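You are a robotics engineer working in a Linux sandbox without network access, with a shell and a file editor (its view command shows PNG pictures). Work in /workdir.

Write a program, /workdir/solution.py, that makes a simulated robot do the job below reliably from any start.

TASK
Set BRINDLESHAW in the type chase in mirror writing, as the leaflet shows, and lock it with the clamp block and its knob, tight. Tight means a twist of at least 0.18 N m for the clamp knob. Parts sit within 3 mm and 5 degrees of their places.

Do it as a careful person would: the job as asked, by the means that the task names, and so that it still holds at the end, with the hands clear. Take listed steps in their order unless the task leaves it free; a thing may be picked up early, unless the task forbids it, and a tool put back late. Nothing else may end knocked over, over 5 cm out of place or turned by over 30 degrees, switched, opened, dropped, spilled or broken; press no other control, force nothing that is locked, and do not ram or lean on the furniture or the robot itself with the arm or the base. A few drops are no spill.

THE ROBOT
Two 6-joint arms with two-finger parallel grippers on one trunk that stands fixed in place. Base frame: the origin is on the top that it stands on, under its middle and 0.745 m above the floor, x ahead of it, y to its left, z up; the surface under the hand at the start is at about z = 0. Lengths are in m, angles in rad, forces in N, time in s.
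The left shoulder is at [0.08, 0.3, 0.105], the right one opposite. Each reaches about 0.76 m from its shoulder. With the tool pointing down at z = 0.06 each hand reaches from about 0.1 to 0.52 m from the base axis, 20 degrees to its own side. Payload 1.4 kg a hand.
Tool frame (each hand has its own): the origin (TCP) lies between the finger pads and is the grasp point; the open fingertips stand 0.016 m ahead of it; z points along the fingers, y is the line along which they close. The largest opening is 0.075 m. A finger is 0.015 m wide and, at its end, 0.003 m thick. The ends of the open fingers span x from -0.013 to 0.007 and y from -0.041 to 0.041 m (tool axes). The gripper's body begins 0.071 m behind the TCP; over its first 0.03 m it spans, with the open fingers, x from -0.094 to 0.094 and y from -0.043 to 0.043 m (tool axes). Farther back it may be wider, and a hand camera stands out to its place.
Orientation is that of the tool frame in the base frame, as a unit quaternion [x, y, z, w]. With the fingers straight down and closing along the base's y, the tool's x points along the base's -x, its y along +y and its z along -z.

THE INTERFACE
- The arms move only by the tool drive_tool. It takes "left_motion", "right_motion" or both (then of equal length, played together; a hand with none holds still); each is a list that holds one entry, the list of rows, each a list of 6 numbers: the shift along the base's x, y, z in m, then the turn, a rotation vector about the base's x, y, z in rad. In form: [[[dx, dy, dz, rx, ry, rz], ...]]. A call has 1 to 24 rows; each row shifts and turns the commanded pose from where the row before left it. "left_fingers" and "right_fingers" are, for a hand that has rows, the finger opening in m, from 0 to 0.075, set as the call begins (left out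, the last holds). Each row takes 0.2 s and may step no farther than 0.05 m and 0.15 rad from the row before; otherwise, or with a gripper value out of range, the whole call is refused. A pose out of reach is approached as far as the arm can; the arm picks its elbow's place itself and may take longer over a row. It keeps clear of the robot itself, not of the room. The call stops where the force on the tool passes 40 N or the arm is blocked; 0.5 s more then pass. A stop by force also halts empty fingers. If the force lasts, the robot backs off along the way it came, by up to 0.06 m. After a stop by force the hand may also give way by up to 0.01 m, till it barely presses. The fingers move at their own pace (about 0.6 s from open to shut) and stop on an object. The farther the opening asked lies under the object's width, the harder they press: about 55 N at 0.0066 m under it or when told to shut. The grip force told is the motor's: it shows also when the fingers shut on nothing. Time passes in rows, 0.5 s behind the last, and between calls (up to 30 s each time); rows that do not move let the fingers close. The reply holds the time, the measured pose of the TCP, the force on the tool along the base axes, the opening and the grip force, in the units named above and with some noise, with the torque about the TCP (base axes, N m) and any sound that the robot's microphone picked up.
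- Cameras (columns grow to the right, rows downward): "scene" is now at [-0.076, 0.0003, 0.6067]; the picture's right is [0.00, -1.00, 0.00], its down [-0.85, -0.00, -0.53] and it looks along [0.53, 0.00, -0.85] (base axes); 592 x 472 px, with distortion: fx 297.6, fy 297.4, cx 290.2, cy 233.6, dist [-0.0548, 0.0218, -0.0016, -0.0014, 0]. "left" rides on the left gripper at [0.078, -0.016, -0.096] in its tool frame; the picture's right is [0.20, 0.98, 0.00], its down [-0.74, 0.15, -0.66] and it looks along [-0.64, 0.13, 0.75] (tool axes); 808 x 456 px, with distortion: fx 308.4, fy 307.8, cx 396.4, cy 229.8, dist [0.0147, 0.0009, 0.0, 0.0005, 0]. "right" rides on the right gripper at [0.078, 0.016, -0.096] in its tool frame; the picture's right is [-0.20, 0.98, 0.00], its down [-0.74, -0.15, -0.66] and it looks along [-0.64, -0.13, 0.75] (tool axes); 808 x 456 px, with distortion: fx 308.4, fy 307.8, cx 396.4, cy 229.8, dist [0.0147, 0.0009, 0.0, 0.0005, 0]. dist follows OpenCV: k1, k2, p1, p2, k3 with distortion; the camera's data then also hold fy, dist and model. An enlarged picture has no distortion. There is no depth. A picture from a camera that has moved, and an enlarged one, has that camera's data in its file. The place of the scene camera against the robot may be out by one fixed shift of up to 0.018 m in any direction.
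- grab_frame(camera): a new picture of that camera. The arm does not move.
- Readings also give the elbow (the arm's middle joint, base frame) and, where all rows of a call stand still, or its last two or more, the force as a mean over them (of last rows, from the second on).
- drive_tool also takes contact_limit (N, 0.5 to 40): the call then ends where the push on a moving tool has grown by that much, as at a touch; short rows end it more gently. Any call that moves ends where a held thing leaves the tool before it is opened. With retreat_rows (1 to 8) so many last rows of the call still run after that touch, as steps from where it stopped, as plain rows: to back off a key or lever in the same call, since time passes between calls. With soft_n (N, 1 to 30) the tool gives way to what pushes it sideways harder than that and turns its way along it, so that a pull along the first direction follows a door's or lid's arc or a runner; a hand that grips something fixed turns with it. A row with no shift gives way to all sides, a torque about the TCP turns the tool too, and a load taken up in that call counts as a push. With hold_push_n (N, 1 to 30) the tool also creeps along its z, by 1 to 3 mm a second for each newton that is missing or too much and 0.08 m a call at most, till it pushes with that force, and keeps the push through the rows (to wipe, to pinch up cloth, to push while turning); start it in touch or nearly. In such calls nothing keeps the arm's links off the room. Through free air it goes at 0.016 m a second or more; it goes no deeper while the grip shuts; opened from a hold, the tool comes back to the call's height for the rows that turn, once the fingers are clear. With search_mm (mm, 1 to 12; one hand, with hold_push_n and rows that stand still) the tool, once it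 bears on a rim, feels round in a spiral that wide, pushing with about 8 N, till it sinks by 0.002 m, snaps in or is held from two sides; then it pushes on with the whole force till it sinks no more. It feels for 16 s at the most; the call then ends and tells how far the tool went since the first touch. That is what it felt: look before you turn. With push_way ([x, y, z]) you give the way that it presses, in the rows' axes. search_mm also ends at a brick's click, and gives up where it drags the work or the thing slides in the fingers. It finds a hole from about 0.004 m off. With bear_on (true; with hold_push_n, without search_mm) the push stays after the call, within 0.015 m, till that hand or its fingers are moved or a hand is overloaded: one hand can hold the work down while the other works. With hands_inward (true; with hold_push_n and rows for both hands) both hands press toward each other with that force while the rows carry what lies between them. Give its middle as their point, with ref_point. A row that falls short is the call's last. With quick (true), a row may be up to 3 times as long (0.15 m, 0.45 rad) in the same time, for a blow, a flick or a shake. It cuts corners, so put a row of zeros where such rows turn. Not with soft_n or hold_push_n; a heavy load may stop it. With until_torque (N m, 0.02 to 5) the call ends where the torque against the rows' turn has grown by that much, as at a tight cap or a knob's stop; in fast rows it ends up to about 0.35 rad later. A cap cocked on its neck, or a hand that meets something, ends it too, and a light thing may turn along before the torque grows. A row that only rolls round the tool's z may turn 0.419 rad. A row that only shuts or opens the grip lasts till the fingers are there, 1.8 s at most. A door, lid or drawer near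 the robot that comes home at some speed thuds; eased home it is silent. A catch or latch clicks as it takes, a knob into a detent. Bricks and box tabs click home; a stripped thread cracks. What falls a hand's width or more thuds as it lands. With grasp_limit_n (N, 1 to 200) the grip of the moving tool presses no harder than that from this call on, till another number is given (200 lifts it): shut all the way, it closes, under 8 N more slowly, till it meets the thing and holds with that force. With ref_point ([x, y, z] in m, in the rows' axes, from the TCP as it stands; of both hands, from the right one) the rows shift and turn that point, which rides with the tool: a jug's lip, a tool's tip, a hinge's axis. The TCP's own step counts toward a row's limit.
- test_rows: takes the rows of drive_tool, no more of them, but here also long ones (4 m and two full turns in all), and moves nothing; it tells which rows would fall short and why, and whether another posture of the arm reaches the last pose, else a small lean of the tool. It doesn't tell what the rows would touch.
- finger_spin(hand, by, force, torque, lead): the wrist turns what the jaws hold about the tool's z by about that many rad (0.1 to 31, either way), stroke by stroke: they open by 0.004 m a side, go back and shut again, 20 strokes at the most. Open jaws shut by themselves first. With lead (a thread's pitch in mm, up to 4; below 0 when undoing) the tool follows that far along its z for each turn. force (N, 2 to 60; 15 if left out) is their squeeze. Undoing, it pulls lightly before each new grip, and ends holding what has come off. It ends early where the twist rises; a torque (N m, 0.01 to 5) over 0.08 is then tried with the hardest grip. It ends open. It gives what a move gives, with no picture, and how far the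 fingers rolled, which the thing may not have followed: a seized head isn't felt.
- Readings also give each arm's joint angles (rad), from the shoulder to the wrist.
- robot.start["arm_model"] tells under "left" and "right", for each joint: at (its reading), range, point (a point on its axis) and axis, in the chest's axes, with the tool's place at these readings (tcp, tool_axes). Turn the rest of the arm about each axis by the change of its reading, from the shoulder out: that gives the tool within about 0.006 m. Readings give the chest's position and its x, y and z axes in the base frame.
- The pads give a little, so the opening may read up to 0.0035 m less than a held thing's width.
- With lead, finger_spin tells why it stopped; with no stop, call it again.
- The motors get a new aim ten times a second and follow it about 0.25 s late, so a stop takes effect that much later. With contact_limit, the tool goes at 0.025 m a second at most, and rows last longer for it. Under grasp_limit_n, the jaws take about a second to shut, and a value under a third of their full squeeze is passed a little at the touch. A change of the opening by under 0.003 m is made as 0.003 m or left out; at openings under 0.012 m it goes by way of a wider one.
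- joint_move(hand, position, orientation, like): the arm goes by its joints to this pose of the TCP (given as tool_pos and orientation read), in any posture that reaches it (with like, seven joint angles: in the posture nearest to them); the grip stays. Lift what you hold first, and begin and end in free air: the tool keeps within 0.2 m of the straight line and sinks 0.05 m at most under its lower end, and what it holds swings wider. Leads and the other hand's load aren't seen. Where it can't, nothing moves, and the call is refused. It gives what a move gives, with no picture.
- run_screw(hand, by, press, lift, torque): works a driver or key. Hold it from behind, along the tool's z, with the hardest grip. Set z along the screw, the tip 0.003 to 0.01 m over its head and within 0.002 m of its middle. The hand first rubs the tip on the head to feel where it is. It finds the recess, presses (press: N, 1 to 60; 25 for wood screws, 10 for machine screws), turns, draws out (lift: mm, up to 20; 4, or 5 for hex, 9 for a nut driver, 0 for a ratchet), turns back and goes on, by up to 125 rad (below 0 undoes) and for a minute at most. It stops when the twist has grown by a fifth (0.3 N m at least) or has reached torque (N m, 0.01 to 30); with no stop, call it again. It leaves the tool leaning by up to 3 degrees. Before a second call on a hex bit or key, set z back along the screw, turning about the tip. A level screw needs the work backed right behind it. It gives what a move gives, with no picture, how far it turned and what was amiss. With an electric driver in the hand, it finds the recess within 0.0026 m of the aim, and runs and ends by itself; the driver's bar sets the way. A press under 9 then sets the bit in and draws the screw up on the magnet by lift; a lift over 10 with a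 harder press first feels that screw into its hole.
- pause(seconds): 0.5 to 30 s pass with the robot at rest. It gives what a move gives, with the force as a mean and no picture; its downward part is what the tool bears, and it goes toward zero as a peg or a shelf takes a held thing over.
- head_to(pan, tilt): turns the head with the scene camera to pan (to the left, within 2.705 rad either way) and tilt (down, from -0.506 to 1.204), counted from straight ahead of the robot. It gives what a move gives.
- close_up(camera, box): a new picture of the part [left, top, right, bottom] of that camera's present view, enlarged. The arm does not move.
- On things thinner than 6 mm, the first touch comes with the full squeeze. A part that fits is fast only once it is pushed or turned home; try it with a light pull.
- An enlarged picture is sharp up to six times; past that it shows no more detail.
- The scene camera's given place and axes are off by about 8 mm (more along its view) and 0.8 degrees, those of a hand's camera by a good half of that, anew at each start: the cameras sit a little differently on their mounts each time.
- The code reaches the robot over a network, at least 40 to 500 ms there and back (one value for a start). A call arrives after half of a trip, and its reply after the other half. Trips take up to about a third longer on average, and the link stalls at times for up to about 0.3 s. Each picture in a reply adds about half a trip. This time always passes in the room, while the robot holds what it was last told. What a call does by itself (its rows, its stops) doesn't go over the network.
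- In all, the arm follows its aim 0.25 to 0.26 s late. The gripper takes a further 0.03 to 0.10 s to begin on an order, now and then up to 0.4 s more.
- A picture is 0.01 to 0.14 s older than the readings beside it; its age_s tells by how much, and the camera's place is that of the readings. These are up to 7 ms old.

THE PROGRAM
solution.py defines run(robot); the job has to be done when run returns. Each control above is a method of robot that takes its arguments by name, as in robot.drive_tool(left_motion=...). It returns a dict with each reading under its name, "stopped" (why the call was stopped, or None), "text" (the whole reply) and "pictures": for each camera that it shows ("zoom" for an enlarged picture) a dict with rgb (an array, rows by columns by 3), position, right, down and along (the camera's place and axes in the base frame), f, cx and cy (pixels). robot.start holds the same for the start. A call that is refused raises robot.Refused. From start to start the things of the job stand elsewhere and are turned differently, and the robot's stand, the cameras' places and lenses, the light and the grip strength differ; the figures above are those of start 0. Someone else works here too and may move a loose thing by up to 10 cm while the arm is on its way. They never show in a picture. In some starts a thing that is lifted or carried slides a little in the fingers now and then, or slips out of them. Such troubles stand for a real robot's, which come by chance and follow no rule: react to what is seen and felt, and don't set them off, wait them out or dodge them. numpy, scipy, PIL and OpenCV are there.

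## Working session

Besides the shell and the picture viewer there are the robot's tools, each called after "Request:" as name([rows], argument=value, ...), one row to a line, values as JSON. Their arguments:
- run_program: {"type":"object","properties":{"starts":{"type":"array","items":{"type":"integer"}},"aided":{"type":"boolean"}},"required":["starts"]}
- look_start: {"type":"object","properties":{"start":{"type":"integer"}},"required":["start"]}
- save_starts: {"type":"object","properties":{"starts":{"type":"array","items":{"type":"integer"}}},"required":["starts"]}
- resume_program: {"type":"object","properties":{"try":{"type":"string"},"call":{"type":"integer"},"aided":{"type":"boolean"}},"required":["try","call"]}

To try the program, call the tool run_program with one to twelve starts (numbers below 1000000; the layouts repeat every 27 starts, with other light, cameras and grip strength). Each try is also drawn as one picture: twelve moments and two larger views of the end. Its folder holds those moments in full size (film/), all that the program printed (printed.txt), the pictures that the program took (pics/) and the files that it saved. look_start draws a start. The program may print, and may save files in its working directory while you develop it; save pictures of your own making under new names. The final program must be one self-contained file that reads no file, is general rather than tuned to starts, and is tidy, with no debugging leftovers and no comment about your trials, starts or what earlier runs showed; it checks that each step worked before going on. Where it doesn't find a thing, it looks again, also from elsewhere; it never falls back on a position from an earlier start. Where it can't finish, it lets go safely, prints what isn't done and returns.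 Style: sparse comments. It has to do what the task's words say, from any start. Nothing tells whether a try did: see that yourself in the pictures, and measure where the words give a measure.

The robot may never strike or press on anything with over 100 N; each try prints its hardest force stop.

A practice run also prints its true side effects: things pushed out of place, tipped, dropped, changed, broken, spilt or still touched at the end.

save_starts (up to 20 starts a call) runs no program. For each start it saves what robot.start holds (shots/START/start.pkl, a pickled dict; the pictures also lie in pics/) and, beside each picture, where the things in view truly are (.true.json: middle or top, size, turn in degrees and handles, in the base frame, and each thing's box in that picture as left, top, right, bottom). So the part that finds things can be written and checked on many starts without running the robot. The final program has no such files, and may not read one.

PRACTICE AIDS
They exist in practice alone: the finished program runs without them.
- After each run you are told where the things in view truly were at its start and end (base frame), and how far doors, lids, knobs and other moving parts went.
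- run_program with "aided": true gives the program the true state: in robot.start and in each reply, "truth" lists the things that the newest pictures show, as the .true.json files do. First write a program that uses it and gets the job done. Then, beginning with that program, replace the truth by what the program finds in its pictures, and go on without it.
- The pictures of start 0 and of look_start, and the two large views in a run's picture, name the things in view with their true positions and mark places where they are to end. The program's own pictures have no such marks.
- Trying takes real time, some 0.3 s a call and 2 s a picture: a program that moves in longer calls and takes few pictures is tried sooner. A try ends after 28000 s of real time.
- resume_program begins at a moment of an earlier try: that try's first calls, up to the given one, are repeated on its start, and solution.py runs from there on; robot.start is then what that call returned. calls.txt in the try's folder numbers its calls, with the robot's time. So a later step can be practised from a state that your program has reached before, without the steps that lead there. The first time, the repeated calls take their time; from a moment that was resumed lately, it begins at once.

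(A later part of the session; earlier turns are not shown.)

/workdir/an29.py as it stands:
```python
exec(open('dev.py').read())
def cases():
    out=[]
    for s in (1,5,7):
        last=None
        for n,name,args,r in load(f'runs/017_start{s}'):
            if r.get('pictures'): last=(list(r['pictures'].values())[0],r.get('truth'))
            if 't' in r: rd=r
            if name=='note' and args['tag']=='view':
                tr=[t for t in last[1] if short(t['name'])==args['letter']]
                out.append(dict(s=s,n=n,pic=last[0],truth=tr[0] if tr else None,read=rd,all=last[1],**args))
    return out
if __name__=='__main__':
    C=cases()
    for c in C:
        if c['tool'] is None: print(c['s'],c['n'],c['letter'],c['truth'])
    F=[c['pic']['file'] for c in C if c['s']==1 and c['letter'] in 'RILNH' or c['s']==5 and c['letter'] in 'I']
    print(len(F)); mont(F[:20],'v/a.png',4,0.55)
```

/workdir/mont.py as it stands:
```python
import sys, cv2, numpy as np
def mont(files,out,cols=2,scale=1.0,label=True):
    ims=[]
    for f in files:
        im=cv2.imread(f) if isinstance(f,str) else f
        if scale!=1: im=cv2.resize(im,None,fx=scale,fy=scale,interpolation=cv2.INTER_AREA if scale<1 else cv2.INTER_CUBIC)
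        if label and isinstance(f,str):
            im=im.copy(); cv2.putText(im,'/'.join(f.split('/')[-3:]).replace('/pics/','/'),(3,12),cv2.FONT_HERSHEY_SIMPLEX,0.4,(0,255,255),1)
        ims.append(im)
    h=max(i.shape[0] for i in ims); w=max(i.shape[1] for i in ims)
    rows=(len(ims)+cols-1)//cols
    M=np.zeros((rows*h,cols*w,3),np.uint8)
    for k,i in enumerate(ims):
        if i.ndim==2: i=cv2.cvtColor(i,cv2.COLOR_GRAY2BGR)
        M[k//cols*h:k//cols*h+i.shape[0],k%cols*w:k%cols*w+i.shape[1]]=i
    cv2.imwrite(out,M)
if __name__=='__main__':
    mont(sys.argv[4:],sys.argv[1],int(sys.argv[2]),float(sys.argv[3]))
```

```bash
cd /workdir && grep -l "roll" an*.py; grep -n "roll" an2[4-9].py an3*.py | head; grep -n -B12 -A12 "TROUBLE" runs/016_start2/notes.txt | cut -c1-170 | sed -n 1,70p; grep -h "stroke\|final\|STOPPED" runs/016_start3/notes.txt | cut -c1-150 | tail -42
```

```text
an28.py
an28.py:22:    for roll in (0,-1.5,1.5):
an28.py:24:            t=perch('left',heading,r)@pose(r=(0,0,roll)); q=a.joints(t)
an28.py:26:            a.q=q; C[heading,roll,r]=vis(a,1.5)
126-58 contrast 0.87
127-58 verify scene chase 0.83 1104 [ 1.0 -8.9 -0.1  0.2  0.1 -0.8]
128-58    truth chase [10.1 -3.0  0.2  2.2] 
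129-62 verify scene card 0.97 51 [ 2.2 -2.5 -0.0  0.0  0.0 -1.5]
130-62    truth card [-18.3  13.7   0.1   1.9] 
131-63 contrast 0.83
132-63 verify scene chase 0.8 1076 [-1.5 -9.4  2.3  0.1  0.1 -0.7]
133-63    truth chase [10.1 -3.1  0.2  2.1] 
134-64 direct B right 0.6 [0.0 2.8 0.0]
135-64 route right 0 9 0.025
136-66 verify right L 0.81 93 [-4.1 -1.1  3.7 -1.0 -1.1 -4.6]
137-66    truth L [10.4 13.9  0.2  1.4] 
138:68 TROUBLE B is not where it was
139-82 route right 0 9 0.025
140-105 route left 0 1 0.025
141-111 route left 0 12 0.025
142-118 route left 0 12 0.025
143-125 route left 0 23 0.025
144-126 route right 0 1 0.025
145-133 route right 0 12 0.025
146-136 verify right B 0.84 105 [ 2.3 -1.5 -1.9 -0.2  0.0  1.4]
147-136 NEW B
148-136    truth B [ 9.0 13.6 -0.1  1.5] 
149-138 direct B right 0.6 [0.0 2.8 0.0]
150-138 route right 0 15 0.025
--
197-177 settle [-0.6  0.9  1.4] [ 2.4  1.8  1.8 -5.9  5.5  6.6]
198-178 follow R 0.74 120 [ 1.6 -0.4  0.5  0.2 -0.1 -0.1]
199-178    truth R [-14.6   2.3  -0.1   2.2] 
200-179 settle [ 0.1 -0.2  1.3] [-0.6  0.7  4.3 -4.1 -1.8 -0.4]
201-180 follow R 0.74 119 [ 0.3 -0.3 -0.3  0.1 -0.0  0.1]
202-180    truth R [-14.7   2.2  -0.1   2.3] 
203-181 at grasp [-0.5 -0.0 -1.0  0.2 -0.2  0.1]
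204-182 gripped 0.0137 39.0
205-184 held R 0.64 61 [-0.2  1.1 -0.9  0.2 -0.0 -0.4]
206-184 grip low, front 10.2 6.9
207-184 route left 0 39 0.025
208-186 STOPPED stopped in row 10 (left hand): the held thing left the tool; the commanded pose is now the measured one [  89.1  -30.5   37.2  -26.6   11.7 -408.3]
209:186 TROUBLE stopped in row 10 (left hand): the held thing left the tool; the commanded pose is now the measured one
210-200 reset aim [-1.7 -1.4  3.1 -1.7 -0.1  0.7]
211-200 route left 0 30 0.025
212-206 verify scene R 0.71 121 [-0.0 -0.4 -0.4 -0.1  0.0 -2.0]
213-206 NEW R
214-206    truth R [12.3 -5.2  0.0  1.0] 
215-207 direct R right 0.6 [0.0 2.8 0.0]
216-207 route right 0 24 0.025
217-210 verify right R 0.64 105 [ 4.2  0.0 -4.3  0.6 -0.9 -0.8]
218-210    truth R [ 9.1 -1.3 -0.1  1.9] 
219-211 settle [ 0.7  0.6 -1.8] [ 1.5 -5.7 -0.3  4.8  1.8  7.6]
220-212 settle [ 0.3  0.3 -1.0] [ 0.3  0.9 -5.2  8.0 -0.1  1.5]
221-213 follow R 0.71 100 [ 0.9 -0.0 -0.5  0.8 -1.1  0.3]
--
531-481 settle [-0.6 -0.9  0.7] [-2.2  1.4  1.9 -1.6 -6.6 -4.5]
532-482 settle [ 0.1  0.1 -0.0] [-1.4  5.9 -5.0  3.6  0.4 -1.7]
533-483 follow S 0.72 105 [ 0.5 -0.5  0.8 -0.6  0.1  0.1]
534-483    truth S [ 7.0 10.9  0.7  1.4] 
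535-484 at grasp [-1.3  0.5 -1.3 -0.3 -0.4 -0.2]
536-485 gripped 0.0134 36.7
537-487 held S 0.69 64 [-0.1 -1.2  0.7 -1.2  0.1 -0.2]
538-487 grip low, front 8.5 7.0
539-487 route right 0 24 0.025
540-491 held S 0.64 65 [-0.0  0.0  0.1 -0.2  0.1 -0.1]
541-497 verify right S 0.58 105 [-0.3 -2.1 -3.5 -0.3  0.3  0.5]
542-501 verify right S 0.52 105 [-0.3 -1.9 -3.9 -0.4  0.8  0.4]
543:501 TROUBLE S is not where it was
544-515 route right 0 21 0.025
545-522 verify scene S 0.58 116 [ 1.7 -2.3 -4.6 -0.0  0.2  1.1]
546-534 verify scene S 0.64 116 [ 1.0 -2.7 -3.3 -0.5  0.5  1.4]
547-534 NEW S
548-534    truth S [16.2 -1.9 -0.0  3.4] 
615 stroke 0 False 0.0 [2.3 0.7 3.7] 0.0 [(34.0, [0.226, -0.002, 0.02]), (-131.0, [0.146, -0.056, 0.048])]
620 stroke 1 False 0.01 [1.2 1.2 0.9] 0.07 [(34.0, [0.226, -0.002, 0.02]), (100.0, [0.145, -0.056, 0.047])]
624 stroke 2 False 0.01 [1.4 1.8 0.2] 0.05 [(34.0, [0.226, -0.002, 0.02]), (-27.0, [0.145, -0.056, 0.047])]
629 stroke 3 False 0.01 [2.1 0.6 1.3] 0.06 [(34.0, [0.226, -0.002, 0.02]), (-152.0, [0.145, -0.056, 0.047])]
633 stroke 4 False 0.02 [0.5 1.2 0.2] 0.06 [(34.0, [0.226, -0.002, 0.02]), (74.0, [0.145, -0.056, 0.046])]
639 stroke 5 False 0.02 [0.9 1.5 0.7] 0.09 [(34.0, [0.226, -0.002, 0.02]), (-59.0, [0.145, -0.056, 0.046])]
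644 stroke 6 False 0.02 [0.8 1.4 2.1] 0.09 [(34.0, [0.226, -0.002, 0.02]), (170.0, [0.145, -0.056, 0.045])]
649 stroke 7 False 0.02 [1.6 2.0 1.4] 0.04 [(34.0, [0.226, -0.002, 0.02]), (39.0, [0.145, -0.056, 0.045])]
654 stroke 8 False 0.02 [2.6 2.0 2.5] 0.01 [(34.0, [0.226, -0.002, 0.02]), (-91.0, [0.145, -0.056, 0.045])]
660 stroke 9 False 0.02 [1.7 1.7 1.3] 0.05 [(34.0, [0.226, -0.002, 0.02]), (140.0, [0.145, -0.056, 0.044])]
665 stroke 10 False 0.02 [0.5 1.6 0.8] 0.05 [(34.0, [0.226, -0.002, 0.02]), (11.0, [0.145, -0.056, 0.044])]
670 stroke 11 False 0.02 [0.7 1.8 2.1] 0.02 [(34.0, [0.226, -0.002, 0.02]), (-114.0, [0.145, -0.056, 0.044])]
675 stroke 12 False 0.02 [2.4 1.1 2.0] 0.07 [(34.0, [0.226, -0.002, 0.02]), (118.0, [0.145, -0.056, 0.043])]
681 STOPPED stopped in row 16 (right hand): the torque grew by the amount asked; the commanded pose is now the measured one [ -12.3 -166.4  151.7    1
681 stroke 13 True 0.89 [-1.4 -1.3  0.5] 0.11 [(34.0, [0.226, -0.002, 0.02]), (30.0, [0.145, -0.056, 0.043])]
686 final -0.037 [ 1.0 -2.3  0.4] 0.07 [  0.0   1.8 -10.3   7.6  -2.6  10.6] [(34.0, [0.226, -0.002, 0.02]), (28.0, [0.145, -0.056, 0.043])]
687 final -0.068 [-0.2 -1.7  0.5] 0.07 [ -0.0   2.6 -11.0   8.5  -1.4  14.4] [(34.0, [0.226, -0.002, 0.02]), (26.0, [0.145, -0.056, 0.043])]
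688 final -0.107 [ 0.4 -0.8 -0.2] 0.09 [ 1.1  0.5 -8.5  6.6 -1.0 12.3] [(34.0, [0.226, -0.002, 0.02]), (24.0, [0.145, -0.056, 0.043])]
689 final -0.138 [ 0.6 -2.7  0.5] 0.09 [  0.4   2.8 -10.7   9.4  -1.0  15.3] [(34.0, [0.226, -0.002, 0.02]), (22.0, [0.145, -0.056, 0.043])]
690 final -0.176 [ 1.0 -1.7  0.3] 0.09 [  1.0   2.4 -10.2   9.2  -1.7  12.8] [(34.0, [0.226, -0.002, 0.02]), (20.0, [0.145, -0.056, 0.043])]
694 stroke 14 False -0.0 [2.6 1.8 1.7] 0.0 [(34.0, [0.226, -0.002, 0.02]), (-108.0, [0.145, -0.056, 0.043])]
698 stroke 15 False 0.0 [1.8 0.5 1.0] 0.07 [(34.0, [0.226, -0.002, 0.02]), (119.0, [0.145, -0.056, 0.042])]
702 stroke 16 False 0.02 [2.7 1.0 2.1] 0.13 [(34.0, [0.226, -0.002, 0.02]), (-11.0, [0.145, -0.055, 0.042])]
707 STOPPED stopped in row 4 (right hand): the torque grew by the amount asked; the commanded pose is now the measured one [-191.5 -231.7  238.8   -1.
707 stroke 17 True 2.16 [-0.5  2.0  0.6] -0.09 [(34.0, [0.226, -0.002, 0.02]), (-16.0, [0.145, -0.055, 0.042])]
713 final -0.002 [ 2.0 -2.3 -0.1] 0.14 [ -7.7   5.9 -16.7  -0.0  -9.6  38.0] [(34.0, [0.226, -0.002, 0.02]), (-16.0, [0.145, -0.055, 0.042])]
714 final -0.028 [ 1.2 -1.8  0.1] 0.28 [ -7.9   6.5 -17.3  -0.0 -10.0  47.4] [(34.0, [0.226, -0.002, 0.02]), (-18.0, [0.145, -0.055, 0.042])]
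715 final -0.063 [ 1.8  0.5 -0.3] 0.26 [ -6.0   2.9 -13.3  -2.9  -6.6  48.8] [(34.0, [0.226, -0.002, 0.02]), (-20.0, [0.145, -0.055, 0.042])]
716 final -0.093 [ 0.2 -1.9 -0.4] 0.33 [ -7.0   3.2 -13.5  -2.9  -7.1  53.1] [(34.0, [0.226, -0.002, 0.02]), (-21.0, [0.145, -0.055, 0.042])]
717 final -0.12 [ 0.8 -1.9 -0.4] 0.33 [ -7.9   3.8 -13.9  -2.0  -5.8  60.3] [(34.0, [0.226, -0.002, 0.02]), (-23.0, [0.145, -0.055, 0.042])]
718 final -0.155 [ 2.5 -1.5  0.3] 0.39 [ -7.4   3.6 -13.6  -0.8  -4.7  60.4] [(34.0, [0.226, -0.002, 0.02]), (-25.0, [0.145, -0.055, 0.042])]
719 final -0.191 [ 1.4 -1.3 -0.1] 0.4 [ -8.4   2.9 -12.4  -2.4  -6.9  58.8] [(34.0, [0.226, -0.002, 0.02]), (-27.0, [0.145, -0.055, 0.042])]
720 final -0.218 [ 2.2 -0.6  0.1] 0.41 [ -8.2   3.9 -13.0  -0.3  -4.0  67.1] [(34.0, [0.226, -0.002, 0.02]), (-29.0, [0.145, -0.055, 0.042])]
721 final -0.253 [ 1.4 -3.1 -0.1] 0.44 [ -7.4   3.8 -12.7  -0.8  -1.8  67.3] [(34.0, [0.226, -0.002, 0.02]), (-31.0, [0.145, -0.055, 0.042])]
```

```bash
cd /workdir && cat dev.py; cat an31.py; OMP_NUM_THREADS=1 python3 an31.py 2>&1 | head -50
```

```text
from devutil import *
import time
from mont import mont
for f in 'kin view track models solids find'.split():
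    if os.path.exists(f'src/{f}.py'): exec(compile(open(f'src/{f}.py').read(),f'src/{f}.py','exec'))
class Cam:
    def __init__(s,pic):
        u,_,v=np.linalg.svd(np.column_stack([pic['right'],pic['down'],pic['along']])); s.eye=pose(pic['position'],u@v)
def tpose(t): return pose((*t['centre'][:2],t['foot_top_z'][0]),(0,0,math.radians(t['yaw'])))
def short(n):
    n=n.split(); return n[1].upper() if n[0]=='letter' else n[0] if n[-1]=='tray' else n[-1]
def qof(r,h): return np.delete(r[h+'_joint angles'],2)
def mkview(p,card=None,grow=0.025):
    v=View(p,Cam(p)); r=p['read']; S=grown(MAST,0.012)
    for h in SIDE:
        A=arm_solids(h,qof(r,h),r[h+'_gripper_width'])
        if h==p['cam']:
            v.hidden=finger_mask(v,v.eye@inv(nominal_lens(h)),r[h+'_gripper_width']); A=A[:5]
        S+=grown(A,grow)
    if card is not None: S+=grown(card_solids(card),0.005)
    v.hide(S); return v
def alltruth(d):
    T={}
    for n,name,args,r in load(d):
        for t in r.get('truth') or []: T[short(t['name'])]=tpose(t)
    return T
STARTS=[27,28,29,30,31,32,33,34,35,36,38,39]

def cardof(s):
    d=f'runs/010_start{s}'; F=[]
    for p in shots(d):
        if p['kind']=='scene': F+=spot_card(mkview(p,None,0.012))
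    return sorted(F,key=lambda f:-f[0])
exec(open('an29.py').read().split("if __name__")[0])
class C2:
    def __init__(s,e): s.eye=e
C=cases()
for c in C:
    if c['truth'] is None or c['truth']['tilt']<45: continue
    v=View(c['pic'],C2(c['eye']))
    if c['tool'] is not None: v.hidden=finger_mask(v,c['tool'],0.075)
    T=c['truth']; z=T['foot_top_z'][1]
    g=Ground(v,z,1.5*MM,T['centre'],0.045,1.5)
    y=g.tint((-0.6,1,-0.4)); s=cv2.blur(np.float32(y*g.seen+0.0003*g.rgb[...,1]*g.seen),(7,7)); s[:15]=s[-15:]=-1; s[:,:15]=s[:,-15:]=-1
    i,j=np.unravel_index(s.argmax(),s.shape)
    ring_=np.hypot(*np.meshgrid(np.arange(61)-j,np.arange(61)-i)); m=(ring_>12)&(ring_<16)&g.seen
    if m.sum()<5: continue
    top=np.median(g.rgb[i-3:i+4,j-3:j+4].reshape(-1,3),0); bg=np.median(g.rgb[m],0)
    f=lambda c:c@(-0.6,1,-0.4)/(c.sum()+40)
    print(c['s'],c['n'],c['letter'],'H' if c['tool'] is None else ' ',top.round(),bg.round(),'%.3f %.3f'%(f(top),f(bg)))
1 111 R   [180. 156.  69.] [76. 76. 67.] 0.045 0.013
1 116 R H [246. 236. 178.] [97. 97. 93.] 0.025 0.004
1 134 I   [170. 141.  57.] [51. 52. 49.] 0.040 0.006
1 136 I   [175. 148.  64.] [50. 50. 47.] 0.041 0.006
1 140 I   [227. 206. 111.] [77. 77. 74.] 0.043 0.004
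1 146 I H [249. 247. 221.] [119. 118. 114.] 0.012 0.005
1 162 N   [219. 184.  80.] [152. 110.  65.] 0.040 -0.019
1 164 N   [174. 138.  65.] [155. 113.  63.] 0.018 -0.013
1 166 N   [196. 162.  66.] [151. 111.  57.] 0.037 -0.009
1 172 N H [211. 188.  90.] [185. 149.  93.] 0.048 0.002
1 216 L   [235. 206. 103.] [53. 52. 49.] 0.041 0.004
1 218 L   [146. 112.  41.] [43. 41. 38.] 0.024 0.004
1 220 L   [164. 131.  52.] [38. 35. 30.] 0.031 0.000
1 226 L H [232. 214. 124.] [89. 89. 85.] 0.042 0.006
1 246 H   [178. 154.  66.] [107.  76.  36.] 0.046 -0.010
1 248 H   [153. 123.  48.] [101.  65.  23.] 0.034 -0.022
1 251 H   [230. 209. 115.] [184. 148.  93.] 0.042 -0.000
1 257 H H [231. 213. 124.] [176. 144.  99.] 0.042 -0.002
5 117 R   [175. 154.  70.] [41. 44. 45.] 0.049 0.008
5 119 R   [236. 231. 158.] [73. 78. 81.] 0.039 0.007
5 121 R   [217. 206. 117.] [73. 78. 81.] 0.049 0.008
5 127 R H [228. 221. 139.] [77. 83. 86.] 0.046 0.009
5 140 I   [154. 133.  58.] [39. 43. 45.] 0.044 0.007
5 142 I   [187. 173.  86.] [41. 45. 46.] 0.053 0.008
5 145 I   [212. 200. 116.] [51. 51. 52.] 0.048 -0.002
5 151 I H [231. 225. 146.] [79. 86. 90.] 0.043 0.008
5 164 N   [208. 177.  79.] [163. 124.  77.] 0.040 -0.012
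5 166 N   [154. 123.  49.] [159. 119.  72.] 0.030 -0.012
5 168 N   [192. 161.  70.] [163. 124.  77.] 0.039 -0.012
5 174 N H [217. 206. 115.] [177. 151. 102.] 0.052 0.008
5 216 L   [191. 164.  73.] [62. 64. 60.] 0.043 0.014
5 218 L   [167. 136.  55.] [49. 50. 50.] 0.034 0.006
5 220 L   [196. 168.  75.] [55. 52. 50.] 0.042 -0.004
5 226 L H [204. 190.  97.] [74. 80. 82.] 0.055 0.011
5 242 E   [180. 164.  79.] [40. 43. 45.] 0.053 0.008
5 244 E   [211. 200. 114.] [66. 71. 74.] 0.049 0.007
5 246 E   [215. 202. 108.] [68. 73. 76.] 0.052 0.008
5 251 E H [219. 209. 120.] [72. 78. 81.] 0.051 0.010
5 267 H   [189. 169.  79.] [137. 108.  66.] 0.051 -0.002
5 269 H   [214. 202. 113.] [155. 125.  79.] 0.050 0.000
5 271 H   [197. 183.  93.] [161. 132.  85.] 0.054 0.004
5 277 H H [205. 193. 101.] [166. 136.  90.] 0.054 0.002
7 116 R   [211. 196. 101.] [60. 63. 65.] 0.052 0.003
7 118 R   [186. 165.  75.] [45. 49. 51.] 0.050 0.008
7 120 R   [231. 216. 115.] [81. 87. 90.] 0.053 0.008
7 126 R H [229. 210. 138.] [87. 89. 92.] 0.029 -0.002
7 142 I   [200. 183.  89.] [51. 55. 57.] 0.053 0.008
7 144 I   [201. 181.  87.] [49. 53. 55.] 0.050 0.008
7 147 I   [246. 230. 126.] [69. 74. 77.] 0.050 0.007
7 153 I H [236. 220. 158.] [89. 91. 95.] 0.024 -0.002
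```

```bash
cd /workdir && grep -B2 "WRONG" runs/016_start*/notes.txt | cut -c1-160 | head -60; grep -h " SET " runs/016_start*/notes.txt | awk '{print $4,$5}' | sort -n | head -8; ls runs/016_start2 | grep -v fit_ | head
```

```text
runs/016_start12/notes.txt-31 verify left R 0.82 89 [-0.4 -1.3 -0.7 -0.2 -0.2 -0.7]
runs/016_start12/notes.txt-31 MOVED 360994 L
runs/016_start12/notes.txt:31    truth L [-687.5   29.7   -0.1  149.2] WRONG
--
runs/016_start7/notes.txt-34    truth R [-5.9  0.1  0.0  0.7] 
runs/016_start7/notes.txt-34 MOVED 98973 L
runs/016_start7/notes.txt:34    truth L [-599.8   86.6    0.1 -165.6] WRONG
--
runs/016_start8/notes.txt-19 verify scene L 0.68 81 [ 1.7  1.0  1.2  0.2 -0.2 -1.7]
runs/016_start8/notes.txt-19 NEW L
runs/016_start8/notes.txt:19    truth L [-602.9 -257.8    0.0 -173.7] WRONG
0.22 72
0.3 71
0.35 60
0.43 47
0.44 47
0.44 53
0.45 47
0.47 65
calls.txt
film
film.png
log.pkl
notes.txt
pics
printed.txt
solution.py
```

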